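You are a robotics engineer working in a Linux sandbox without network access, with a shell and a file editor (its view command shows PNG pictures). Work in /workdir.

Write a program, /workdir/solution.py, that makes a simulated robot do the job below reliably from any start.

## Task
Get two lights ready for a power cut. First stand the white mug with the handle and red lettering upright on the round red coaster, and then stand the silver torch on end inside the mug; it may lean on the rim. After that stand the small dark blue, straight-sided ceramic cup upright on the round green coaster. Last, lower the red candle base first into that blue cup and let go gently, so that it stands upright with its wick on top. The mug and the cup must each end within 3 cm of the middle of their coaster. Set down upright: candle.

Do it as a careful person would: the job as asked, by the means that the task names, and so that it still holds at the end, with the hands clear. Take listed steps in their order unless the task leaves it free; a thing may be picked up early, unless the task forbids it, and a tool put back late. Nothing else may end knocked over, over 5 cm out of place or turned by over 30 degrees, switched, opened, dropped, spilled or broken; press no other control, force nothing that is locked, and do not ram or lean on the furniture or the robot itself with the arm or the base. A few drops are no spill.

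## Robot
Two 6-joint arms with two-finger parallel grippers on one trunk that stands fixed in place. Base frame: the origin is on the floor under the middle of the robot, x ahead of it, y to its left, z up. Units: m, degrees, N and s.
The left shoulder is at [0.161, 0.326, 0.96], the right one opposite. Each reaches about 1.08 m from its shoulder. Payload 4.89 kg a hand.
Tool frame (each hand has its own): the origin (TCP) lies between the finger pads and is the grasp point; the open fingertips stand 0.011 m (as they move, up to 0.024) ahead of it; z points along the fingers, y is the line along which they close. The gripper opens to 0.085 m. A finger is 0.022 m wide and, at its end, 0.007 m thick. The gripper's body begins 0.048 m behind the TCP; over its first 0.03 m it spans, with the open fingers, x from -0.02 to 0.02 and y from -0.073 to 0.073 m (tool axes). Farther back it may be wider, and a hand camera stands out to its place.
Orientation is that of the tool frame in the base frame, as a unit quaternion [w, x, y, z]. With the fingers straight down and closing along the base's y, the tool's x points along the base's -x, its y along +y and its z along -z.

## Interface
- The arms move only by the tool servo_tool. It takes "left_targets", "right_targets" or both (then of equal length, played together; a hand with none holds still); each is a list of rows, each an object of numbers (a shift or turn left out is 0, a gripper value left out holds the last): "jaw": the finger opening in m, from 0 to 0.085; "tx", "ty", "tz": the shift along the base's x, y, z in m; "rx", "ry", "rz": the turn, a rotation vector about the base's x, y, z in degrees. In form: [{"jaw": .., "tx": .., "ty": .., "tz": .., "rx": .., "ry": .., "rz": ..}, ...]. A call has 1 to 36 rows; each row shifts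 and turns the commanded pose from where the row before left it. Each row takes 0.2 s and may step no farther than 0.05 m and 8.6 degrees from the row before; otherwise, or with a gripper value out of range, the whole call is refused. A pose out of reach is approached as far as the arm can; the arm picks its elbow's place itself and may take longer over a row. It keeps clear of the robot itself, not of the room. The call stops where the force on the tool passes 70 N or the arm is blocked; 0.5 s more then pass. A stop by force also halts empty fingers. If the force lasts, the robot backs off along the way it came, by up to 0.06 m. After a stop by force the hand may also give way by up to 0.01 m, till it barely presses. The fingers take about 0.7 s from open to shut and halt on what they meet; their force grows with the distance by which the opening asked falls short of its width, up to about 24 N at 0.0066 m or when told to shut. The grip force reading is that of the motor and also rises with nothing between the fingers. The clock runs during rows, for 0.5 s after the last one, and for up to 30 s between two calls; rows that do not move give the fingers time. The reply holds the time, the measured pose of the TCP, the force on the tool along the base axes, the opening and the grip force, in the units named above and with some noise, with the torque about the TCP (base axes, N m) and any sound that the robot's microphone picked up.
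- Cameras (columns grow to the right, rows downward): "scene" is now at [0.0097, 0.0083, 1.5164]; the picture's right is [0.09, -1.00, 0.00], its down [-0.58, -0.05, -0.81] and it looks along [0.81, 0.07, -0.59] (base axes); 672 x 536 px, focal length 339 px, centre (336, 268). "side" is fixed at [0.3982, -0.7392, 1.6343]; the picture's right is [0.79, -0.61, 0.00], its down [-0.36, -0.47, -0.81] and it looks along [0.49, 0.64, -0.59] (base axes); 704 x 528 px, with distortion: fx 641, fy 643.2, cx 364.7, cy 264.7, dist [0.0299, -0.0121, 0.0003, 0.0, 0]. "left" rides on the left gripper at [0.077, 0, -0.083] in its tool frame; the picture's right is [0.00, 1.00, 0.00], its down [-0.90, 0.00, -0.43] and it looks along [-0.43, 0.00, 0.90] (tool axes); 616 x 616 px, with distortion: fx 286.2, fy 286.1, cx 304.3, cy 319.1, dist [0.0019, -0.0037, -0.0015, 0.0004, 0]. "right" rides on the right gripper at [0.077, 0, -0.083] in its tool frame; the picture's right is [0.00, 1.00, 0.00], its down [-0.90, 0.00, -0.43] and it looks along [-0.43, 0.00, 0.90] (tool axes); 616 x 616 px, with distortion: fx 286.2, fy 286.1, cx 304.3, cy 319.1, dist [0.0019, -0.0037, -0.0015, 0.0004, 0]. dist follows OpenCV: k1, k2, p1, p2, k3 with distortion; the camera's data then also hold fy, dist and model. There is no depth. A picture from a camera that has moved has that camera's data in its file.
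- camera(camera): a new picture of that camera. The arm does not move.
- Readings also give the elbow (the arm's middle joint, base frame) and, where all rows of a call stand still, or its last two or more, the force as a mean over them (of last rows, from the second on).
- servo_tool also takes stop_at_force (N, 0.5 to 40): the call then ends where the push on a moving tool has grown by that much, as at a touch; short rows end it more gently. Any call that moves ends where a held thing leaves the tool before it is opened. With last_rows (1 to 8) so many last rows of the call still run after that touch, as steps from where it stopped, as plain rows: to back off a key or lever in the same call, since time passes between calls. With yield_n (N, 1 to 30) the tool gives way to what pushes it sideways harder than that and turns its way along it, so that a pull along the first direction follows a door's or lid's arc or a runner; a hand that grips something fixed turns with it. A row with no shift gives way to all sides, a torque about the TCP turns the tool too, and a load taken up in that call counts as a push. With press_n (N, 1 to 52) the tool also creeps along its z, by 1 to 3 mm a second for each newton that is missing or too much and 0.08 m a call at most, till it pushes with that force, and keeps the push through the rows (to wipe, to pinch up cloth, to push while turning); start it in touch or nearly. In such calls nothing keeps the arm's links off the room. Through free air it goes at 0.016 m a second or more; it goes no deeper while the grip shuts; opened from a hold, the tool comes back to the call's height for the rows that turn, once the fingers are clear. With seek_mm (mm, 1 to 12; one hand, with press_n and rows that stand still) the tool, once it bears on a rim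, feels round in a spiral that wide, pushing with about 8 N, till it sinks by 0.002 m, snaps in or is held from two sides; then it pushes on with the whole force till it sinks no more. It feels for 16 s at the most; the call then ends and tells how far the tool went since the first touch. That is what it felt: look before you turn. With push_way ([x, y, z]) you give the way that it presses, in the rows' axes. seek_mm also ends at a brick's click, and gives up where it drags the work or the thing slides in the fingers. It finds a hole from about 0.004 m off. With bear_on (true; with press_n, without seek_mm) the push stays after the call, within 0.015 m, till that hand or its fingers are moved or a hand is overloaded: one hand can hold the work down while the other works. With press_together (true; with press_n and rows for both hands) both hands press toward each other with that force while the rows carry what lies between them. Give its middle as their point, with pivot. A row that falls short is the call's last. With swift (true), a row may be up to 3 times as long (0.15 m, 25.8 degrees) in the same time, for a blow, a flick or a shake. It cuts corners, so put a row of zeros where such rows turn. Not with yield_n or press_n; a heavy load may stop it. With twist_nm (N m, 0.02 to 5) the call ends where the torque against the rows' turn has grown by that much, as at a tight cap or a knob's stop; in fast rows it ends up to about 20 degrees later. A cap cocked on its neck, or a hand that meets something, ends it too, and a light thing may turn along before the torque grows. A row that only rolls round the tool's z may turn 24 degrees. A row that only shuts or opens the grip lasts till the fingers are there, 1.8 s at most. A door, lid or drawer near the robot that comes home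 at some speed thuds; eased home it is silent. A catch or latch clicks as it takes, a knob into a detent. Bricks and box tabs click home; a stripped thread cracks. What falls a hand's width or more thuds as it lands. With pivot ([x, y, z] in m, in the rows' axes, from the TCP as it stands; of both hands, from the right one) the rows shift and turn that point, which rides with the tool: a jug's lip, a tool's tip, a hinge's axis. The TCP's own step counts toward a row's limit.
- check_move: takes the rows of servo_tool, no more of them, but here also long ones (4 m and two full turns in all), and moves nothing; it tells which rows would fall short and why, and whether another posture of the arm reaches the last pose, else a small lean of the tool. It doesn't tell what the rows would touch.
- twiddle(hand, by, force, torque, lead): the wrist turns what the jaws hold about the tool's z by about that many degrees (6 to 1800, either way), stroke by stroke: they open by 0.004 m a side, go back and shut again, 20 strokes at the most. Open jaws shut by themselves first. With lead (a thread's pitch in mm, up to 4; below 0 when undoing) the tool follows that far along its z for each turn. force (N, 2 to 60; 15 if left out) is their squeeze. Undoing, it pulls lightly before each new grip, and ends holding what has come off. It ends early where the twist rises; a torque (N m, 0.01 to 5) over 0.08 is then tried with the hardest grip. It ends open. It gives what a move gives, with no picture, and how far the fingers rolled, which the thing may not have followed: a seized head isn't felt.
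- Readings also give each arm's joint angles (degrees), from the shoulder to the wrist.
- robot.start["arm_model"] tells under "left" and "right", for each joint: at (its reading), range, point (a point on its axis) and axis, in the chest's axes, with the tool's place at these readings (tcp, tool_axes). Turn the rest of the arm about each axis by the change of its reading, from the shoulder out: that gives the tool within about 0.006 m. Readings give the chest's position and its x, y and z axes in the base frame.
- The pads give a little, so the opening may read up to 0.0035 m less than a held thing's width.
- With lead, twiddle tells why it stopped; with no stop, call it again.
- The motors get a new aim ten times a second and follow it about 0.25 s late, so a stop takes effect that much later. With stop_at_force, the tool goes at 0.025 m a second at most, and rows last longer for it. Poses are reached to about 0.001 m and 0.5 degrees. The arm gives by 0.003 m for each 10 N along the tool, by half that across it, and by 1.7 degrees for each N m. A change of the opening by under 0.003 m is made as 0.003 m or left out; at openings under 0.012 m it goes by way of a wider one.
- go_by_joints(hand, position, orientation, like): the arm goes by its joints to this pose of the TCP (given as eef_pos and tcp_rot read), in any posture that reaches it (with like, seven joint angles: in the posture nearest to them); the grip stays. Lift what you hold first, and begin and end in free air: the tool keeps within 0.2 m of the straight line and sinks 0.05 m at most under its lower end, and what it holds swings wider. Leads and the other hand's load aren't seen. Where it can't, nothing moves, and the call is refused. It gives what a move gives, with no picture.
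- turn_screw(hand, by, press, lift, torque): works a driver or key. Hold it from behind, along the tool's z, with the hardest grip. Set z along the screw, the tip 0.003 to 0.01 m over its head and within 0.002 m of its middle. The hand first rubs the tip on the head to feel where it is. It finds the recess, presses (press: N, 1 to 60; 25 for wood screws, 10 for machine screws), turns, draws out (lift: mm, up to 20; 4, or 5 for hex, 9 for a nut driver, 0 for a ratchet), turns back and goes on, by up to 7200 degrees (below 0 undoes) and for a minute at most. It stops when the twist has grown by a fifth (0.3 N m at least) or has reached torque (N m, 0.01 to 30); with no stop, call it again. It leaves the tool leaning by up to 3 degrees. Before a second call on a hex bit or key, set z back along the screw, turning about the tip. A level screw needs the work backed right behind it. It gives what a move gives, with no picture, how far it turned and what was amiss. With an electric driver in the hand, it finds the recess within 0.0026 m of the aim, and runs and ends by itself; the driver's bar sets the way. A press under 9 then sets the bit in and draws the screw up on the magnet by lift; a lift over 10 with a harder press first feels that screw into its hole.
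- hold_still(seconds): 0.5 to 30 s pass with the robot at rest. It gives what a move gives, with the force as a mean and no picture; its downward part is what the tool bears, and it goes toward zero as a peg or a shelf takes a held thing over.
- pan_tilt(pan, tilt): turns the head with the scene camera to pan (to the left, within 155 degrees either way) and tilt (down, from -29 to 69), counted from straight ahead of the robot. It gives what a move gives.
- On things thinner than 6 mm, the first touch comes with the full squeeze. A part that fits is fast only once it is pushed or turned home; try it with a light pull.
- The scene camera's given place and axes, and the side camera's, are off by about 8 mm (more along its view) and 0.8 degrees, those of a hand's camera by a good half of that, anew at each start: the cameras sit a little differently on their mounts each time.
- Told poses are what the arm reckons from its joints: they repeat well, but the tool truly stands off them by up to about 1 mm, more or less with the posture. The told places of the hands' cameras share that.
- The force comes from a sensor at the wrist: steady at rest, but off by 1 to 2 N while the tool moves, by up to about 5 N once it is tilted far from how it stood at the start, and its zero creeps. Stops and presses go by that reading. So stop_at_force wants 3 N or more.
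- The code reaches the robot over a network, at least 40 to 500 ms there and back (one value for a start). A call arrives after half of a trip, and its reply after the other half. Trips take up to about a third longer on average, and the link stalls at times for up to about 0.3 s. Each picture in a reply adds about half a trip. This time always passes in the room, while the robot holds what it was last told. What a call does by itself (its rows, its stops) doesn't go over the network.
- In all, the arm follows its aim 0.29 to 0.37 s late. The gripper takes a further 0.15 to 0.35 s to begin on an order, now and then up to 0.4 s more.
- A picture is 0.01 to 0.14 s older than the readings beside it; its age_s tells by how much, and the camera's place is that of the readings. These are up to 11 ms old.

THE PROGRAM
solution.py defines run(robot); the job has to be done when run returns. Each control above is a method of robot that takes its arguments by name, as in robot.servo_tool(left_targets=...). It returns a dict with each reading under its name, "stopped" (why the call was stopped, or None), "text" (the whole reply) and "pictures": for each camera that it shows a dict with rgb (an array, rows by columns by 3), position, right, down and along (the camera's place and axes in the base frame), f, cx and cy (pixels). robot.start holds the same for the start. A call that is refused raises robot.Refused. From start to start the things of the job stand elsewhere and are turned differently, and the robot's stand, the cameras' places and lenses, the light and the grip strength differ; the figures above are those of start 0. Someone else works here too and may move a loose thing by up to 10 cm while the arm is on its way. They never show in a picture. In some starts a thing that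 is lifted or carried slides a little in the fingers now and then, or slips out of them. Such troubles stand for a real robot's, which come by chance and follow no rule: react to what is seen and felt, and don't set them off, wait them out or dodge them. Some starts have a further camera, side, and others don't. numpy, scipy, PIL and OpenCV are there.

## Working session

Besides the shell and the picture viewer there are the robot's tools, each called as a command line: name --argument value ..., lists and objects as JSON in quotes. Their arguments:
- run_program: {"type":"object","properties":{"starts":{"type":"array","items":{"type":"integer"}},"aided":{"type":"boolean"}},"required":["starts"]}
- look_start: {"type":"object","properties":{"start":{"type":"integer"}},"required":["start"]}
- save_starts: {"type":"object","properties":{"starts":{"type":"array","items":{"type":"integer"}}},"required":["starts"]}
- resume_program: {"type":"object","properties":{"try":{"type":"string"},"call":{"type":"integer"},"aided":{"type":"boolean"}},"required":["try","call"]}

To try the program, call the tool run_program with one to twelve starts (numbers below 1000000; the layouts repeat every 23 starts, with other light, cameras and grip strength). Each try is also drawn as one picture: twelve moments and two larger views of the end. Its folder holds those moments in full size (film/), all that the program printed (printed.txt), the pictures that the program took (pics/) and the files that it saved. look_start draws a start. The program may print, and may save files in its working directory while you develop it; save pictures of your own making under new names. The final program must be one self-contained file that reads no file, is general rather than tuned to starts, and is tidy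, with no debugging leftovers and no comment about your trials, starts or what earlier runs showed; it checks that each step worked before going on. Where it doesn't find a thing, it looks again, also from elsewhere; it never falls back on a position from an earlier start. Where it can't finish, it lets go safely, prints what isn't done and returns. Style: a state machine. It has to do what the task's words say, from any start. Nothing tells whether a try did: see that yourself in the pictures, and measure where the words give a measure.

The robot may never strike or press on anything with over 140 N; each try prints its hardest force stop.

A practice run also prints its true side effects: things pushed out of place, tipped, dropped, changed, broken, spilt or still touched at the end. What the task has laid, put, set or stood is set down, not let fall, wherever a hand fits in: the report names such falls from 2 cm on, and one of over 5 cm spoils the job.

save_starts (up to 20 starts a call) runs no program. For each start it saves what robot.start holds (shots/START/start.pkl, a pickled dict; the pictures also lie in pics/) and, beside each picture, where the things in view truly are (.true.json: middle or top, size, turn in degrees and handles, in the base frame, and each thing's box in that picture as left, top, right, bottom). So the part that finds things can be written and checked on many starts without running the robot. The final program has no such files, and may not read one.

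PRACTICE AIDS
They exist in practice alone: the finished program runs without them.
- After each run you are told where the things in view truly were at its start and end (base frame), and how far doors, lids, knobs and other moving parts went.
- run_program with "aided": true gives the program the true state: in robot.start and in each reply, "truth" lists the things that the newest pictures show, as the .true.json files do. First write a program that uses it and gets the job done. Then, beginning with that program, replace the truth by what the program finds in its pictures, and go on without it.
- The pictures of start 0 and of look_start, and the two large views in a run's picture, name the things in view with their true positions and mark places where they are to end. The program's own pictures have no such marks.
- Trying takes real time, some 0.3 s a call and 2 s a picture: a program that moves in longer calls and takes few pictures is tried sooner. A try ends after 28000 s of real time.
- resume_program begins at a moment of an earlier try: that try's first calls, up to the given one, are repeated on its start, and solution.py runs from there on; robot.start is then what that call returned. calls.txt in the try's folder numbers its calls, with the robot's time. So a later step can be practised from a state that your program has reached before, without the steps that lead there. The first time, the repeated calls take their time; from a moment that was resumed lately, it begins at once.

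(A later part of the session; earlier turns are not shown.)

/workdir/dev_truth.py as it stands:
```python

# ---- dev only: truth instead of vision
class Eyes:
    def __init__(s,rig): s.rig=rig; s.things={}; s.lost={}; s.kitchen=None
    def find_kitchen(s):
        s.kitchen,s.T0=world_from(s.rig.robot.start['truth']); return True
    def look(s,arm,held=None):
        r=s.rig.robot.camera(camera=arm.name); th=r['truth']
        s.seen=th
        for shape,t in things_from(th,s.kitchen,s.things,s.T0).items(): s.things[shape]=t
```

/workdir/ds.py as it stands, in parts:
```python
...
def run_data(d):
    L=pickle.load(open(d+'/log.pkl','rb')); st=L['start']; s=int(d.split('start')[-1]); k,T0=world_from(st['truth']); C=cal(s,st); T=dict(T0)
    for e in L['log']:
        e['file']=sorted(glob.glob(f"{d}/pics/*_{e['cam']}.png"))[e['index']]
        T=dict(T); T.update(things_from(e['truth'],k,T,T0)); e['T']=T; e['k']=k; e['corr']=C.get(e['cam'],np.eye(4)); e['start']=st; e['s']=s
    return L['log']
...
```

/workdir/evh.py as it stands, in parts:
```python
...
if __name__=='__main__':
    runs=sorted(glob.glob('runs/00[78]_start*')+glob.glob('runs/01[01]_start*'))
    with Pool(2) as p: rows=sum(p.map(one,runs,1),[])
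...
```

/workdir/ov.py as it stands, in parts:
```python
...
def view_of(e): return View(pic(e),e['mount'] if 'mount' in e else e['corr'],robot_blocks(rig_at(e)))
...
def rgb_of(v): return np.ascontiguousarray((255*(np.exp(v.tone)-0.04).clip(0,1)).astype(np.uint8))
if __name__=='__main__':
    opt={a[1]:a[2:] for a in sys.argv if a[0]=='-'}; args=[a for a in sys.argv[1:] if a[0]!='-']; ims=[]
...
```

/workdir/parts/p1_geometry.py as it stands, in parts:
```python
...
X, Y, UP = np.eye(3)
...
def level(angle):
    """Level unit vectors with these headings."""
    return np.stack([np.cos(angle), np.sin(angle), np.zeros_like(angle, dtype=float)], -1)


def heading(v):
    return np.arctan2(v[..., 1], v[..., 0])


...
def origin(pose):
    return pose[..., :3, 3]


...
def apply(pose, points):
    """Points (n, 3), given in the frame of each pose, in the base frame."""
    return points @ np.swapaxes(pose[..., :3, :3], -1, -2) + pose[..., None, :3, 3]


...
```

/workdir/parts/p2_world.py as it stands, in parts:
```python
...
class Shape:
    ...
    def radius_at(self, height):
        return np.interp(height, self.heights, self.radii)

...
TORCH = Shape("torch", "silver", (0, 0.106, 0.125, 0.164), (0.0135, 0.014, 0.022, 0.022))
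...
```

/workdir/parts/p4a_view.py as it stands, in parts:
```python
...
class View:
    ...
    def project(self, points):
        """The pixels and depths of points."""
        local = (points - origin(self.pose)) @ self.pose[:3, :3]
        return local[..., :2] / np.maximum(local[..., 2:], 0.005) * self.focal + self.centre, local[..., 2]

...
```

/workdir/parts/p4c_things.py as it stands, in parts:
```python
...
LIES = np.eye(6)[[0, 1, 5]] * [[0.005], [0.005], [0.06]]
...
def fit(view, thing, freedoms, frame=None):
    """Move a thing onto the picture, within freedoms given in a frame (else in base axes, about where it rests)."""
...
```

View /workdir/view/a.png

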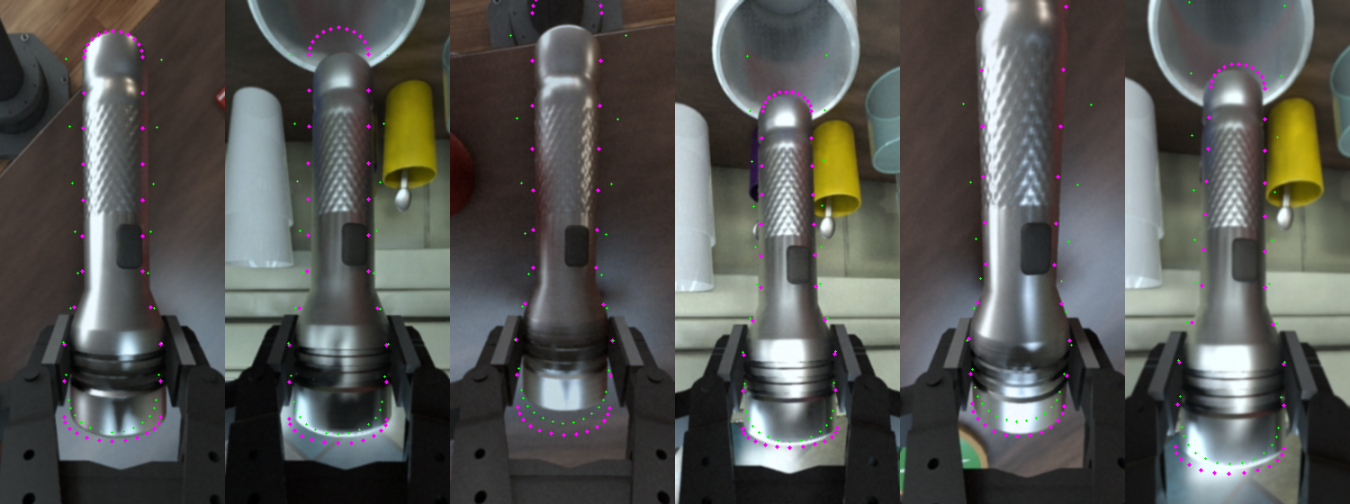

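```bash
cd /workdir; cat > t_prof.py <<'EOF'
exec(open('ov.py').read().split("if __name__")[0])
H=np.arange(-0.01,0.176,0.0005); A=np.linspace(-0.9,0.9,40); strips=[]; prof=[]
for d in sorted(glob.glob('runs/00[78]_start*')+glob.glob('runs/01[01]_start*')):
    L=run_data(d)
    for a,b in zip(L,L[1:]):
        if b['held']=='torch' and not a['held'] and a['T'][TORCH].lies:
            v=view_of(a); t=a['T'][TORCH]; t=fit(v,t,LIES*0.3).thing; eye=apply(np.linalg.inv(t.pose),origin(v.pose)[None])[0]
            if abs(eye[2]-0.08)>0.08: continue
            h,an=np.meshgrid(H,A); P=level(an+heading(eye))*TORCH.radius_at(h)[...,None]+UP*h[...,None]
            px,dp=v.project(apply(t.pose,P.reshape(-1,3))); px=np.float32(px.reshape(h.shape+(2,))); g=v.tone[...,1].copy()
            rough=cv2.GaussianBlur(np.abs(g-cv2.GaussianBlur(g,(0,0),2)),(0,0),1.5)
            s=cv2.remap(g,px[...,0],px[...,1],cv2.INTER_LINEAR,borderValue=np.nan); r=cv2.remap(rough,px[...,0],px[...,1],cv2.INTER_LINEAR,borderValue=np.nan)
            strips.append(s); prof.append((np.nanmean(s,0),np.nanmedian(r,0)))
im=np.vstack([np.vstack([s,np.zeros((3,len(H)))]) for s in strips[:12]]); im=np.uint8(255*np.nan_to_num(np.exp(im)-0.04).clip(0,1)); im=cv2.resize(im,None,fx=3,fy=1)
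P=np.array(prof); plot=np.full((240,im.shape[1]),255,np.uint8)
for k,(sc,of) in enumerate(((-60,20),(-1500,230))):
    y=np.nanmedian(P[:,k],0)*sc+of; cv2.polylines(plot,[np.int32(np.c_[np.arange(len(H))*3,np.nan_to_num(y)])],False,0,2)
for h in range(0,170,10): x=int((h/1000+0.01)/0.0005*3); cv2.line(plot,(x,0),(x,240),200); cv2.putText(plot,str(h),(x,12),0,0.45,0)
cv2.imwrite('view/a.png',np.vstack([im,plot])); print(len(strips))
EOF
python t_prof.py 2>&1 | tail -1
```

```text
27
```

View /workdir/view/a.png

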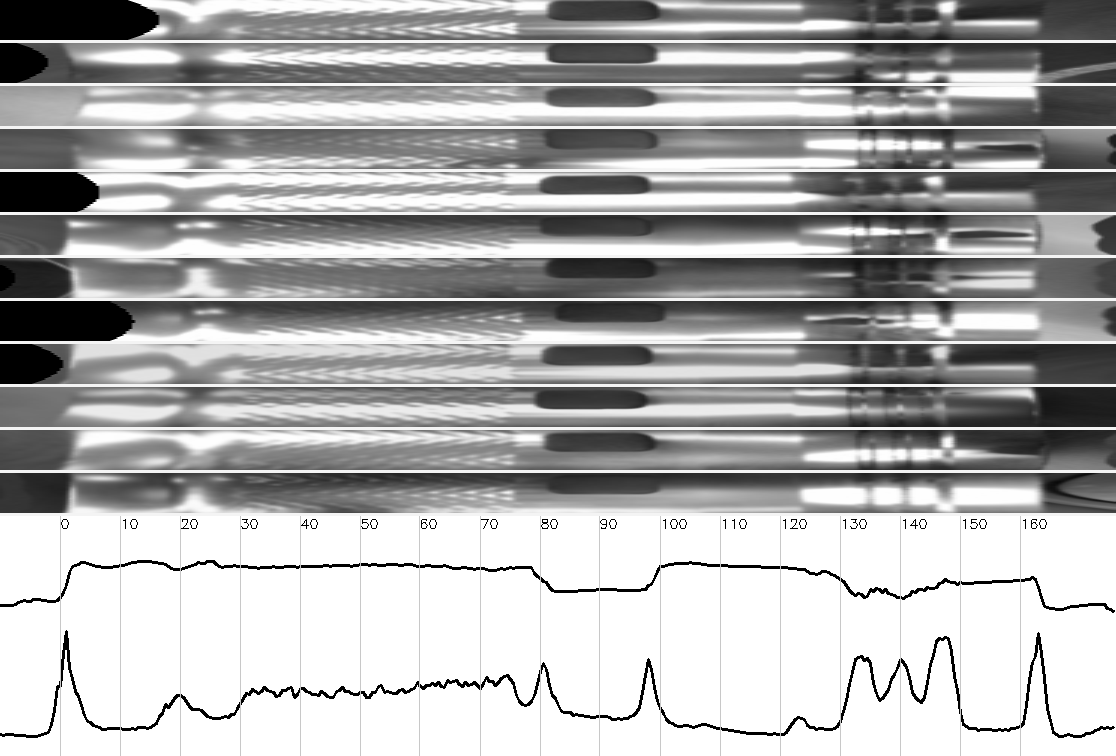

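```bash
cd /workdir && ls && cat build.sh && wc -l parts/*
```

```text
an.py
brief.sh
build.sh
cal.pkl
cal0_left.npy
cal0_right.npy
cam.py
col.pkl
det0.pkl
det1.pkl
dev_log.py
dev_truth.py
ds.py
e2.py
e3.py
e4.py
e5.py
edit.py
ev.pkl
ev.py
evh.pkl
evh.py
explore.py
fing.pkl
lay.py
m.py
mont.py
ov.py
parts
parts_ctx2
parts_ctx3
pics
rp.py
runs
shots
solution.py
start0
summ.py
t_cal.py
t_cal2.py
t_col.py
t_det.py
t_det2.py
t_dist.py
t_fing.py
t_fing2.py
t_fp.py
t_glob.py
t_h.py
t_held.py
t_kin.py
t_kit.py
t_load.py
t_mc.py
t_mc2.py
t_mos.py
t_ov.py
t_plan.py
t_prof.py
t_shape.py
t_show.py
t_sift.py
t_tray.py
t_wb.py
t_wb2.py
t_why.py
truthworld.py
v1.py
view
wb.pkl
#!/bin/bash
# usage: build.sh truth|dev|final
cd /workdir
case $1 in
 truth) cat parts/p1*.py parts/p2*.py parts/p3*.py truthworld.py dev_truth.py parts/p5*.py dev_log.py;;
 dev) cat parts/p[1-5]*.py dev_log.py;;
 final) cat parts/p[1-5]*.py;;
esac > solution.py
python -c "import ast;ast.parse(open('solution.py').read())"; wc -l solution.py
  259 parts/p1_geometry.py
  457 parts/p2_world.py
   54 parts/p3_rig.py
  146 parts/p4a_view.py
   40 parts/p4b_kitchen.py
  346 parts/p4c_things.py
  308 parts/p5_job.py
 1610 total
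```

```bash
cd /workdir && cat parts/p1_geometry.py parts/p2_world.py
```

```text
"""Get two lights ready: mug on the red coaster, torch in the mug, cup on the green coaster, candle in the cup.

A state machine (class Job) takes the first step that does not hold yet, looks, plans a grasp and a
set-down for either arm, carries it out under force guards and looks again to see that it worked.
Lengths are metres, angles radians; a pose is a 4 x 4 matrix in the base frame.
"""
import copy
import itertools
from dataclasses import dataclass, replace

import cv2
import numpy as np
from scipy.sparse.csgraph import dijkstra
from scipy.spatial.transform import Rotation

X, Y, UP = np.eye(3)
DEG = np.pi / 180


# ---------------------------------------------------------------- geometry

def norm(v):
    return np.linalg.norm(v, axis=-1)


def unit(v):
    return v / np.maximum(norm(v), 1e-12)[..., None]


def dot(a, b):
    return (a * b).sum(-1)


def level(angle):
    """Level unit vectors with these headings."""
    return np.stack([np.cos(angle), np.sin(angle), np.zeros_like(angle, dtype=float)], -1)


def heading(v):
    return np.arctan2(v[..., 1], v[..., 0])


def wrap(angle):
    return (angle + np.pi) % (2 * np.pi) - np.pi


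def make_pose(place, x, z):
    """Poses from their origins and their x and z axes."""
    place, x, z = np.broadcast_arrays(place, x, z)
    pose = np.zeros(place.shape[:-1] + (4, 4))
    pose[..., :3, :] = np.stack([x, np.cross(z, x), z, place], -1)
    pose[..., 3, 3] = 1
    return pose


def tool_pose(place, toward, tilt, flip=1):
    """Fingers tilted from straight down toward a heading; flip 1 has the camera below, -1 on top."""
    way, tilt = level(np.asarray(toward)), np.asarray(tilt)[..., None]
    x = -(way * np.cos(tilt) + UP * np.sin(tilt)) * np.asarray(flip)[..., None]
    return make_pose(place, x, way * np.sin(tilt) - UP * np.cos(tilt))


def origin(pose):
    return pose[..., :3, 3]


def shifted(pose, by):
    pose = pose.copy()
    pose[..., :3, 3] += by
    return pose


def apply(pose, points):
    """Points (n, 3), given in the frame of each pose, in the base frame."""
    return points @ np.swapaxes(pose[..., :3, :3], -1, -2) + pose[..., None, :3, 3]


def turn_between(a, b):
    """The rotation vector, in base axes, that turns pose a to pose b."""
    return Rotation.from_matrix(b[..., :3, :3] @ np.swapaxes(a[..., :3, :3], -1, -2)).as_rotvec()


def twisted(step):
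    """The pose changes made of shifts step[..., :3] and rotation vectors step[..., 3:]."""
    pose = np.tile(np.eye(4), step.shape[:-1] + (1, 1))
    pose[..., :3, :3] = Rotation.from_rotvec(step[..., 3:]).as_matrix()
    return shifted(pose, step[..., :3])


def tipped(pose, axis, pivot):
    """The pose turned about a pivot, the shortest way, until its z lies along the axis."""
    turn = Rotation.align_vectors(axis, pose[:3, 2])[0].as_rotvec()
    return shifted(twisted(np.r_[0, 0, 0, turn]) @ shifted(pose, -pivot), pivot)


def between(a, b, share):
    """The poses at these shares of the straight way from a to b."""
    step = np.multiply.outer(share, np.r_[origin(b) - origin(a), turn_between(a, b)])
    return shifted(twisted(step) @ shifted(a, -origin(a)), origin(a))


def line_between(a, b, spacing=0.008):
    """Poses all along the straight way from a to b."""
    length = max(norm(origin(b) - origin(a)), 0.2 * norm(turn_between(a, b)))
    return between(a, b, np.linspace(0, 1, int(length / spacing) + 2))


def grid(*axes):
    """All combinations of the given values, one array for each."""
    return [a.ravel() for a in np.meshgrid(*axes, indexing="ij")]


# ---------------------------------------------------------------- solids

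@dataclass
class Box:
    pose: np.ndarray
    half: np.ndarray

    def distance(self, points):
        out = np.abs((points - origin(self.pose)) @ self.pose[:3, :3]) - self.half
        return norm(np.maximum(out, 0)) + np.minimum(out.max(-1), 0)


@dataclass
class Rod:
    """A solid cylinder between two points."""
    start: np.ndarray
    end: np.ndarray
    radius: float

    def distance(self, points):
        axis, rel = unit(self.end - self.start), points - (self.start + self.end) / 2
        along = rel @ axis
        side = np.sqrt(np.maximum(dot(rel, rel) - along ** 2, 0)) - self.radius
        cap = np.abs(along) - norm(self.end - self.start) / 2
        return np.hypot(np.maximum(side, 0), np.maximum(cap, 0)) + np.minimum(np.maximum(side, cap), 0)


def gaps_to(solids, balls):
    """The distance from each set of balls (..., n, 4: centre and radius) to each of the solids."""
    return np.stack([(solid.distance(balls[..., :3]) - balls[..., 3]).min(-1) for solid in solids], -1)


def place_balls(pose, balls):
    centres = apply(pose, balls[:, :3])
    return np.concatenate([centres, np.broadcast_to(balls[:, 3:], centres.shape[:-1] + (1,))], -1)


# ---------------------------------------------------------------- the arms

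OPEN = 0.085
CAMERA = np.array([0.077, 0, -0.083])  # in the tool frame
SIGHT_LINE = np.array([-0.15, 0, 0.99])  # from that camera, clear of the fingers


def fingertip(jaw):
    """How far the fingertips stand ahead of the TCP at this opening."""
    return 0.024 - 0.013 * (jaw / OPEN) ** 2


def hand_balls(jaw):
    """Balls in the tool frame that cover the fingers, the gripper's body and what is mounted on it."""
    tip, half = fingertip(jaw), jaw / 2
    balls = [(0.081, 0, -0.0985, 0.022), (0.052, 0, -0.115, 0.012), (-0.044, 0, -0.092, 0.019),
             (-0.044, 0, -0.11, 0.019), (0, 0, -0.082, 0.028), (0, 0, -0.125, 0.042)]
    for s in (-1, 1):
        balls += [(x, s * (half + 0.004), tip - back, 0.006) for x in (-0.006, 0.006) for back in (0.006, 0.017)]
        balls += [(0, s * (half + 0.008), tip - 0.031, 0.012), (0, s * (half + 0.014), tip - 0.047, 0.016),
                  (0, s * (half / 2 + 0.008), tip / 2 - 0.066, 0.02), (0, s * (0.05 + half / 5), tip - 0.074, 0.016),
                  (0, s * 0.045, -0.085, 0.022)]
    return np.array(balls)


class Arm:
    """Kinematics of one six-joint arm, in its elbow-up posture, for many poses at once."""

    def __init__(self, name, start):
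        model = start["arm_model"][name]
        point, across = np.array(model["point"]), np.array(model["axis"][1])
        self.name = name
        self.base = point[0] + start["chest position"]
        self.side = -np.sign(self.base[1])
        self.upper, self.fore = (norm(np.cross(point[i + 1] - point[i], across)) for i in (2, 3))
        self.offset = abs((point[5] - point[0]) @ across)
        self.shoulder = abs((point[1] - point[0]) @ across)
        self.wrist = abs((point[6] - point[5]) @ model["axis"][5])
        self.hand = abs((model["tcp"] - point[5]) @ model["axis"][6])
        self.low, self.high = np.delete(model["range"], 2, 0).T * DEG + [[4 * DEG], [-4 * DEG]]
        self.low[2], self.low[4], self.high[4] = 10 * DEG, 15 * DEG, 165 * DEG

    def _axes(self, q):
        """The arm's outward and inward directions and those of its two wrist links."""
        out = level(self.side * q[..., 0])
        inward = self.side * np.cross(UP, out)
        pitch = (q[..., 1] + q[..., 2] - q[..., 3])[..., None]
        link = out * np.cos(pitch) - UP * np.sin(pitch)
        down = -UP * np.cos(pitch) - out * np.sin(pitch)
        return out, inward, link, down * np.sin(q[..., 4:5]) + inward * np.cos(q[..., 4:5])

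    def _joints(self, q):
        out, inward, link, z = self._axes(q)
        a, b = q[..., 1:2], q[..., 1:2] + q[..., 2:3]
        elbow = self.base + self.upper * (out * np.sin(a) + UP * np.cos(a))
        wrist1 = elbow + self.fore * (out * np.sin(b) + UP * np.cos(b))
        wrist2 = wrist1 + self.offset * inward
        return elbow, wrist1, wrist2, wrist2 + self.wrist * link, inward, link, z

    def pose(self, q):
        *_, wrist3, _, link, z = self._joints(q)
        roll = self.side * q[..., 5:6]
        return make_pose(wrist3 + self.hand * z, -link * np.cos(roll) - np.cross(z, link) * np.sin(roll), z)

    def solve(self, pose):
        """Joint angles for these tool poses; NaN where a pose is out of reach."""
        x, z = pose[..., :3, 0], pose[..., :3, 2]
        wrist3 = origin(pose) - self.hand * z - self.base
        with np.errstate(invalid="ignore", divide="ignore"):
            yaw = heading(wrist3) - self.side * np.arcsin(self.offset / norm(wrist3[..., :2]))
            out = level(yaw)
            q5 = np.arccos(np.clip(self.side * dot(z, np.cross(UP, out)), -1, 1))
            pitch = np.arctan2(-dot(z, out), -z[..., 2])
            link = out * np.cos(pitch)[..., None] - UP * np.sin(pitch)[..., None]
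            wrist1 = wrist3 - self.wrist * link
            r, h = dot(wrist1, out), wrist1[..., 2]
            q3 = np.arccos((r * r + h * h - self.upper ** 2 - self.fore ** 2) / (2 * self.upper * self.fore))
            q2 = np.arctan2(r, h) - np.arctan2(self.fore * np.sin(q3), self.upper + self.fore * np.cos(q3))
            q6 = self.side * np.arctan2(-dot(x, np.cross(z, link)), -dot(x, link))
            q = np.stack([self.side * wrap(yaw), q2, q3, q2 + q3 - pitch, q5, q6], -1)
            return np.where(((q >= self.low) & (q <= self.high)).all(-1, keepdims=True), q, np.nan)

    def links(self, q):
        """Start, end and radius of each link behind the gripper, from the shoulder out."""
        elbow, wrist1, wrist2, wrist3, inward, link, z = self._joints(q)
        aside = self.shoulder * inward
        return [(self.base + aside, elbow + aside, 0.066), (elbow + aside, elbow, 0.066), (elbow, wrist1, 0.047),
                (wrist1 - 0.015 * inward, wrist2, 0.047), (wrist2 - 0.025 * link, wrist3, 0.045),
                (wrist3 - 0.03 * z, wrist3 + 0.09 * z, 0.043)]

    def link_balls(self, q):
        balls = []
        for (start, end, radius), count in zip(self.links(q), (7, 3, 10, 5, 4, 4)):
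            balls += [np.concatenate([start + share * (end - start), np.full(end.shape[:-1] + (1,), radius)], -1)
                      for share in np.linspace(0, 1, count)]
        return np.stack(balls, -2)

    def own_gap(self, q, balls):
        """The least distance of balls at the hand from the arm's own upper arm and forearm."""
        gap = np.inf
        for start, end, radius in self.links(q)[:3]:
            run, rel = (end - start)[..., None, :], balls[..., :3] - start[..., None, :]
            share = np.clip(dot(rel, run) / dot(run, run), 0, 1)
            gap = np.minimum(gap, (norm(rel - share[..., None] * run) - balls[..., 3]).min(-1) - radius)
        return gap

    def strain(self, q):
        """A cost that grows as the arm nears its full stretch, a straight wrist or a joint's end."""
        near = np.maximum(0, 1 - np.minimum(q - self.low, self.high - q) / (25 * DEG))
        return (near ** 2).sum(-1)


# ---------------------------------------------------------------- the things of the job

@dataclass(frozen=True, eq=False)
class Shape:
    """A round thing: its radius at several heights over its foot, and its wall and floor if it is hollow."""
    name: str
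    colour: str
    heights: tuple
    radii: tuple
    wall: float = 0.0
    floor: float = 0.0

    @property
    def height(self):
        return self.heights[-1]

    @property
    def radius(self):
        return max(self.radii)

    def radius_at(self, height):
        return np.interp(height, self.heights, self.radii)

    def balls(self):
        """Balls in the thing's own frame that line its surface."""
        size, spacing = 0.008, 0.025
        height, angle = grid(np.linspace(size, self.height - size, int(self.height / spacing) + 2),
                             np.linspace(0, 2 * np.pi, int(2 * np.pi * self.radius / spacing) + 1, endpoint=False))
        centres = level(angle) * (self.radius_at(height) - size)[:, None] + UP * height[:, None]
        if self is MUG:
            centres = np.vstack([centres, HANDLE])
        return np.c_[centres, np.full(len(centres), size)]


MUG = Shape("white mug", "white", (0, 0.02, 0.098), (0.036, 0.0393, 0.041), wall=0.003, floor=0.006)
TORCH = Shape("torch", "silver", (0, 0.106, 0.125, 0.164), (0.0135, 0.014, 0.022, 0.022))
CUP = Shape("blue cup", "blue", (0, 0.045), (0.0385, 0.042), wall=0.004, floor=0.004)
CANDLE = Shape("candle", "red", (0, 0.09), (0.0255, 0.0255))
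RED_COASTER = Shape("red coaster", "red", (0, 0.006), (0.046, 0.046), floor=0.006)
GREEN_COASTER = Shape("green coaster", "green", (0, 0.006), (0.046, 0.046), floor=0.006)
SPOT = Shape("free spot", "", (0, 0), (0.04, 0.04))
COASTERS = (RED_COASTER, GREEN_COASTER)
SHAPES = (CUP, CANDLE, GREEN_COASTER, RED_COASTER, MUG, TORCH)
STEPS = ((MUG, RED_COASTER), (TORCH, MUG), (CUP, GREEN_COASTER), (CANDLE, CUP))
HANDLE = np.array([(0.052, 0, 0.022), (0.066, 0, 0.027), (0.073, 0, 0.04), (0.073, 0, 0.055), (0.072, 0, 0.069),
                   (0.065, 0, 0.079), (0.052, 0, 0.082)])


@dataclass(eq=False)
class Thing:
    """A shape at a pose: the origin is the middle of its foot, z its axis, x the way to a handle."""
    shape: Shape
    pose: np.ndarray

    @property
    def foot(self):
        return origin(self.pose)

    @property
    def axis(self):
        return self.pose[:3, 2]

    @property
    def middle(self):
        return self.foot + self.axis * self.shape.height / 2

    @property
    def lean(self):
        return np.arccos(np.clip(self.axis[2], -1, 1))

    @property
    def lies(self):
        return abs(self.axis[2]) < np.cos(50 * DEG)

    @property
    def low_end(self):
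        return self.foot + self.axis * self.shape.height * (self.axis[2] < 0)

    def balls(self):
        return place_balls(self.pose, self.shape.balls())

    def handle(self):
        if self.shape is not MUG:
            return []
        return [Box(shifted(self.pose, self.pose[:3, :3] @ (0.06, 0, 0.052)), np.array([0.02, 0.006, 0.036]))]

    def body(self):
        wick = 0.008 * (self.shape is CANDLE)
        return Rod(self.foot, self.foot + self.axis * (self.shape.height + wick), self.shape.radius)

    def solids(self):
        return [self.body()] + self.handle()


# ---------------------------------------------------------------- the kitchen

WORKTOP = 0.911
TRAY = ((0.165, 0.33), (-0.285, -0.055), (0, 0.039))
TRAY_FRONT = np.array([(0.218, -0.165, 0.039)])
FREE_TOP = ((0.0, 0.62), (-0.93, 0.0))
FURNITURE = {
    "worktop": ((0, 0.7), (-3, 0), (-0.9, 0)),
    "drip tray": TRAY,
    "fridge": ((-0.085, 0.7), (-0.01, 1.3), (-0.9, 1.3)),
    "wall": ((0.61, 0.9), (-3, 0), (0, 1.3)),
    "tilted window": ((0.52, 0.7), (-1.5, -0.25), (0.35, 1.3)),
    "machine": ((0.315, 0.6), (-0.295, -0.045), (0, 0.38)),
    "machine's panel": ((0.287, 0.4), (-0.285, -0.05), (0.2, 0.34)),
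    "machine's knobs": ((0.267, 0.3), (-0.27, -0.15), (0.225, 0.28)),
    "spout": ((0.25, 0.33), (-0.21, -0.13), (0.158, 0.21)),
    "steam wand": ((0.228, 0.3), (-0.345, -0.322), (0.1, 0.2)),
    "steam pipe": ((0.24, 0.33), (-0.335, -0.28), (0.18, 0.22)),
    "glasses": ((0.41, 0.62), (-0.415, -0.33), (0, 0.15)),
    "front glass": ((0.44, 0.62), (-0.49, -0.41), (0, 0.085)),
< truncated lines 376-426 >
... return np.where(gap > 0.002, 0.5 * np.maximum(0, 1 - gap / 0.03) ** 2 + 2 * np.maximum(0, 1 - gap / 0.009) ** 2, np.inf)


class Space:
    """Where one arm can go among the given solids, with its fingers at an opening and maybe a load."""

    def __init__(self, arm, solids, jaw, load=None):
        self.arm, self.solids = arm, solids
        self.hand = hand_balls(jaw) if load is None else np.vstack([hand_balls(jaw), load])

    def gaps(self, q):
        """The clearance of each posture from each solid and from the arm itself; -1 if it is out of reach."""
        gaps = np.full(q.shape[:-1] + (len(self.solids) + 1,), -1.0)
        valid = ~np.isnan(q[..., 0])
        hand = place_balls(self.arm.pose(q[valid]), self.hand)
        balls = np.concatenate([self.arm.link_balls(q[valid]), hand], -2)
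        gaps[valid] = np.c_[gaps_to(self.solids, balls), self.arm.own_gap(q[valid], hand)]
        return gaps

    def cost(self, *stages):
        """How awkward it is to pass through these poses; infinite if one is out of reach or touches something."""
        q = self.arm.solve(np.array(stages))
        q[:, np.isnan(q).any((0, -1))] = np.nan
        strain = self.arm.strain(q).max(0) + 0.2 * np.cos(q[0, ..., 4]) ** 2
        return np.nan_to_num(strain) + crowding(self.gaps(q).min((0, -1)))

    def gaps_along(self, poses):
        """The clearances at each pose of a path; -1 throughout if the joints cannot follow it."""
        q = self.arm.solve(poses)
        if np.isnan(q).any() or np.abs(np.diff(q, axis=0)).max() > 20 * DEG:
            q[:] = np.nan
        return self.gaps(q)

    def route(self, start, goal, keep_level=False):
        """Corner poses of a short, clear way from start to goal, or None. Margins shrink near a tight end."""
        ends = np.array([start, goal])
        end_gaps = self.gaps(self.arm.solve(ends))
        if end_gaps.min() <= -1:
            return None

        def needed(poses):
            away = norm(origin(poses)[:, None] - origin(ends))[..., None]
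            return np.minimum(MARGIN, (end_gaps - 0.002 + 0.2 * away).min(1))

        def passable(a, b):
            poses = line_between(a, b, 0.012)
            return (self.gaps_along(poses) >= needed(poses)).all()

        if passable(start, goal):
            return [goal]
        for spread in (0.05, 0.12):
            nodes = self._waypoints(ends, spread, keep_level)
            nodes = nodes[(self.gaps(self.arm.solve(nodes)) >= needed(nodes)).all(-1)]
            corners = self._search(np.concatenate([ends, nodes]), passable)
            if corners is not None:
                return corners
        return None

    def _waypoints(self, ends, spread, keep_level, count=260):
        """Poses to try a way through: over and behind both ends, and scattered between them."""
        random = np.random.default_rng(0)
        near = [shifted(end, UP * rise - unit(end[:3, 2] * (1, 1, 0)) * back) for end in ends
                for rise in (0, 0.02, 0.05, 0.1, 0.17) for back in (0, 0.06, 0.14) if rise or back]
        q, share = self.arm.solve(ends), random.uniform(0, 1, (count, 1))
        poses = self.arm.pose(q[0] + share * (q[1] - q[0]))
        turns = random.normal(0, 2 * spread, (count, 3))
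        if keep_level:
            poses[:, :3, :3] = ends[0, :3, :3]
            turns = UP * (turns + share * turn_between(*ends))
        poses[:, :3, :3] = Rotation.from_rotvec(turns).as_matrix() @ poses[:, :3, :3]
        scatter = random.normal(0, spread, (count, 3))
        scatter[:, 2] = np.abs(scatter[:, 2])
        return np.concatenate([near, shifted(poses, scatter)])

    def _search(self, nodes, passable, patience=250):
        """The shortest way from node 0 to node 1; a leg is tested only when such a way uses it."""
        q, place = self.arm.solve(nodes), origin(nodes)
        length = norm(place[:, None] - place) + 0.1 * norm(q[:, None] - q)
        cost = length + 0.02 + 0.3 * length ** 2
        tested = set()
        for _ in range(patience):
            _, before = dijkstra(cost, indices=1, return_predecessors=True)
            way = [0]
            while way[-1] > 1 or way == [0]:
                way.append(before[way[-1]])
            if way[-1] != 1:
                return None
            for a, b in zip(way, way[1:]):
                if (a, b) not in tested and not passable(nodes[a], nodes[b]):
                    cost[a, b] = cost[b, a] = np.inf
                    break
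                tested.add((a, b))
            else:
                return list(nodes[way[1:]])
        return None


# ---------------------------------------------------------------- grasps and set-downs

HEADINGS = np.arange(0, 360, 10) * DEG
STANDOFF = 0.1
DRAG_COST, DETOUR_COST = 1.8, 1.0


@dataclass(eq=False)
class Grip:
    """A way to hold a shape: the tool's pose in the shape's frame, and the openings before and while holding."""
    pose: np.ndarray
    approach_jaw: float
    widths: tuple
    cost: float


def rim_grips(shape):
    """One finger inside the wall and one outside, with the part of the pads under the rim centred on the wall."""
    for tilt, side, flip in itertools.product(np.array([0, 15, 30, 40, 48, 55, 62]) * DEG, (-1, 1), (1, -1)):
        depth = np.interp(tilt, (30 * DEG, 62 * DEG), (0.028, 0.018))
        behind = min(depth * np.tan(tilt), 0.0375 * np.sin(tilt))
        ahead = min(depth / max(np.tan(tilt), 1e-6), 0.022 * np.cos(tilt))
        corner = np.array([(behind - ahead) / 2, side * (shape.radius - 0.003), shape.height - depth])
        pose = tool_pose(corner, 0.0, tilt, flip)
        pose = shifted(pose, -0.024 * pose[:3, 2] - 0.011 * flip * pose[:3, 0])
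        yield Grip(pose, 0.03, (0.0015, 0.024), 0.5 * (flip < 0) + (max(tilt - 25 * DEG, 0) / (35 * DEG)) ** 2)


def body_grips(thing, height, tilts, best_tilt, extra_cost=0.0):
    """Both fingers outside, at a height on the axis; a lying thing is taken a little above its axis."""
    shape = thing.shape
    width, above = 2 * shape.radius_at(height), (0.028 - shape.radius) * thing.lies
    end = end_down(shape, height)
    for tilt, flip in itertools.product(tilts, (1, -1)):
        pose = end @ tool_pose(np.array([-above, 0, max(height, shape.height - height)]), 0.0, tilt * DEG, flip)
        yield Grip(pose, min(width + 0.035, OPEN), (width - 0.01, width + 0.012),
                   extra_cost + 0.5 * (flip < 0) + 0.5 * ((tilt - best_tilt) / 30) ** 2)


def handle_grips():
    """The fingertips round the upright bar of the mug's handle."""
    for aside, tilt in itertools.product(range(-60, 61, 12), (35, 48, 60, 72)):
        pose = backed(tool_pose(HANDLE[2:4].mean(0), (180 + aside) * DEG, tilt * DEG), 0.008)
        yield Grip(pose, 0.036, (0.005, 0.024), DRAG_COST + 0.3 * (aside / 60) ** 2 + 0.2 * ((tilt - 58) / 25) ** 2)


def grips_for(thing):
    if thing.shape.wall:
        return list(rim_grips(thing.shape))
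    if thing.shape is TORCH:
        tilts = (32, 40, 48, 56, 64, 72, 80)
        return [*body_grips(thing, 0.138, tilts, 52), *body_grips(thing, 0.045, tilts, 52, extra_cost=0.8)]
    return list(body_grips(thing, 0.068, (0, 15, 30, 40, 48, 55, 62, 70), 50 if thing.lies else 20))


def end_down(shape, held_at):
    """The pose of a shape that stands on the end farther from the fingers; only the torch may go head down."""
    if shape is TORCH and held_at < shape.height / 2:
        return make_pose(UP * shape.height, X, -UP)
    return np.eye(4)


def spun(pose, angles):
    """A pose turned about its own z by each of the angles."""
    return pose @ make_pose(np.zeros(3), level(np.asarray(angles)), UP)


def backed(pose, distance):
    return shifted(pose, -distance * pose[..., :3, 2])


def seat(support):
    """Where the foot of a thing belongs on a coaster, in the mug or in the cup."""
    return support.foot + support.axis * support.shape.floor


def hover_height(support):
    return 0.025 + support.shape.height - support.shape.floor


def rest_poses(shape, load, support, leans=(0,)):
    """Poses, for each heading and lean, in which a held thing can be left.

    On the bare worktop the torch is laid down, and so is a candle that is held by its base.
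    """
    unload = np.linalg.inv(load)
    frames = spun(make_pose(seat(support), X, UP), HEADINGS)
    if support.shape is SPOT and (shape is TORCH or shape is CANDLE and unload[2, 2] > 0):
        up = unit(unload[:3, 2] * (-1, -1, 0))
        return frames @ np.linalg.inv(make_pose(UP * shape.height / 2 - up * shape.radius, UP, up))
    stand = end_down(shape, unload[2, 3])
    turns = twisted(np.outer(leans, np.r_[0, 0, 0, (stand @ unload)[:3, 1]]))
    return np.concatenate(frames @ shifted(turns @ shifted(stand, -0.025 * UP), 0.025 * UP)[:, None])


@dataclass(eq=False)
class Plan:
    """Which arm takes which thing how, and where it leaves it; pick and put are poses of the tool."""
    cost: float
    arm: Arm
    grip: Grip
    thing: Thing
    support: Thing
    pick: np.ndarray
    put: np.ndarray
    drag: bool = False

    def pick_for(self, thing):
        """The pick, moved along with the thing as it is now seen; a turn about its axis matters only at the handle."""
        grip = np.linalg.inv(self.thing.pose) @ self.pick
        before, now = (pose[:3] @ (0, 0, grip[2, 3], 1) for pose in (self.thing.pose, thing.pose))
        return (thing.pose if self.drag else shifted(tipped(self.thing.pose, thing.axis, before), now - before)) @ grip


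class Planner:
    """Chooses how to take one thing and how to set it down, among the furniture and the other things."""

    def __init__(self, kitchen, things, shape):
        self.kitchen, self.shape, self.thing = kitchen, shape, things[shape]
        self.others = [thing for thing in things.values() if thing.shape is not shape]
        self.solids = kitchen.solids() + [solid for thing in self.others for solid in thing.solids()]

    def way_out(self, pick):
        """Poses that bring the held thing clear: level from under the spout, or else straight up."""
        foot = self.thing.low_end
        if self.kitchen.on_tray(foot):
            lifted = shifted(pick, 0.005 * UP)
            return [lifted, shifted(lifted, self.kitchen.inward * (TRAY[0][0] - 0.035 - self.kitchen.local(foot)[0]))]
        rims = [hover_height(other) for other in self.others if norm(other.foot - foot) < other.shape.radius]
        return [shifted(pick, max([0.03] + rims) * UP)]

    def pick_space(self, arm, grip, drag=False):
        """The hand has to stay clear of the part of the mug that it does not take."""
        return Space(arm, self.solids + ([self.thing.body()] if drag else self.thing.handle()), grip.approach_jaw)

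    def best_pick(self, arm, grip):
        spins = [heading(-UP @ self.thing.pose[:3, :3])] if self.thing.lies else HEADINGS
        picks = spun(self.thing.pose, spins) @ grip.pose
        cost = self.pick_space(arm, grip).cost(picks, backed(picks, STANDOFF / 2), backed(picks, STANDOFF))
        cost += crowding(apply(picks, CAMERA[None])[:, 0, 2] - WORKTOP - 0.02)
        cost[np.isnan(arm.solve(self.way_out(picks)[-1])[:, 0])] = np.inf
        return cost.min(), picks[cost.argmin()]

    def puts(self, arm, grip, load, support, leans=(0,)):
        """The costs and tool poses of all ways to leave the load (the thing's pose in the tool frame) on a support."""
        rests = rest_poses(self.shape, load, support, leans)
        puts, rise = rests @ np.linalg.inv(load), hover_height(support) * UP
        cost = Space(arm, self.solids, grip.approach_jaw).cost(puts, shifted(puts, rise), backed(puts, STANDOFF))
        beside = self.kitchen.solids(("worktop",)) + [
            solid for other in self.others if other.shape not in COASTERS + (support.shape,) for solid in other.solids()]
        cost += np.repeat(2 * np.abs(leans), len(HEADINGS))
        return cost + crowding(gaps_to(beside, place_balls(rests, self.shape.balls())).min(-1)), puts

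    def free_spots(self):
        """Places on the worktop with room for the thing, the nearest first."""
        spots, room = self.kitchen.spots(0.06), self.shape.height / 2 + 0.03
        inside = self.kitchen.local(spots)[:, :2] - np.array(FREE_TOP)[:, 0]
        balls = np.c_[spots + 0.003 * UP, np.full(len(spots), room)][:, None]
        spots = spots[(gaps_to(self.solids[1:], balls).min(-1) > 0) & (inside.min(-1) > room)]
        return [Thing(SPOT, make_pose(spot, X, UP)) for spot in spots[np.argsort(norm(spots - self.thing.foot))]]

    def plans(self, arms, support):
        """Ways to bring the thing to the support, or first to a spot from where that is easier; the easiest first."""
        takers, givers, plans = [], [], []
        for arm, grip in itertools.product(arms, grips_for(self.thing)):
            cost, pick = self.best_pick(arm, grip)
            load = np.linalg.inv(pick) @ self.thing.pose
            costs, puts = self.puts(arm, grip, load, support)
            plans.append(Plan(grip.cost + cost + costs.min(), arm, grip, self.thing, support, pick, puts[costs.argmin()]))
            takers += [(plans[-1], load, grip.cost + cost)] * bool(np.isfinite(cost))
            givers += [(plans[-1], load, grip.cost + costs.min())] * bool(np.isfinite(costs.min()))
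        if takers and givers and min(plan.cost for plan in plans) > DETOUR_COST + 0.7:
            plans += [plan for spot in self.free_spots()[:12] for plan in self._by_way_of(spot, takers, givers)]
        plans += self._drags(arms)
        return sorted((plan for plan in plans if np.isfinite(plan.cost)), key=lambda plan: plan.cost)

    def _drags(self, arms):
        """Ways to draw the mug by its handle to the front of the drip tray, where its rim is easier to take."""
        spot = Thing(SPOT, make_pose(apply(self.kitchen.frame, TRAY_FRONT)[0], X, UP))
        shift = (spot.foot - self.thing.foot) * (1, 1, 0)
        if self.shape is MUG and self.kitchen.on_tray(self.thing.foot) and norm(shift) > 0.015:
            for arm, grip in itertools.product(arms, handle_grips()):
                pick = self.thing.pose @ grip.pose
                way = np.array([backed(pick, back) for back in (0, STANDOFF / 2, STANDOFF)])[:, None]
                cost = (self.pick_space(arm, grip, drag=True).cost(*way)
                        + Space(arm, self.solids, grip.approach_jaw).cost(*shifted(way, shift)))[0] / 2
                yield Plan(grip.cost + cost, arm, grip, self.thing, spot, pick, shifted(pick, shift), drag=True)

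    def _by_way_of(self, spot, takers, givers):
        onward = np.min([cost + self.puts(plan.arm, plan.grip, load, spot)[0] for plan, load, cost in givers], 0)
        for plan, load, cost in takers:
            costs, puts = self.puts(plan.arm, plan.grip, load, spot)
            costs += DETOUR_COST + cost + (onward if self.shape is TORCH else onward.min())
            yield replace(plan, cost=costs.min(), support=spot, put=puts[costs.argmin()])
```

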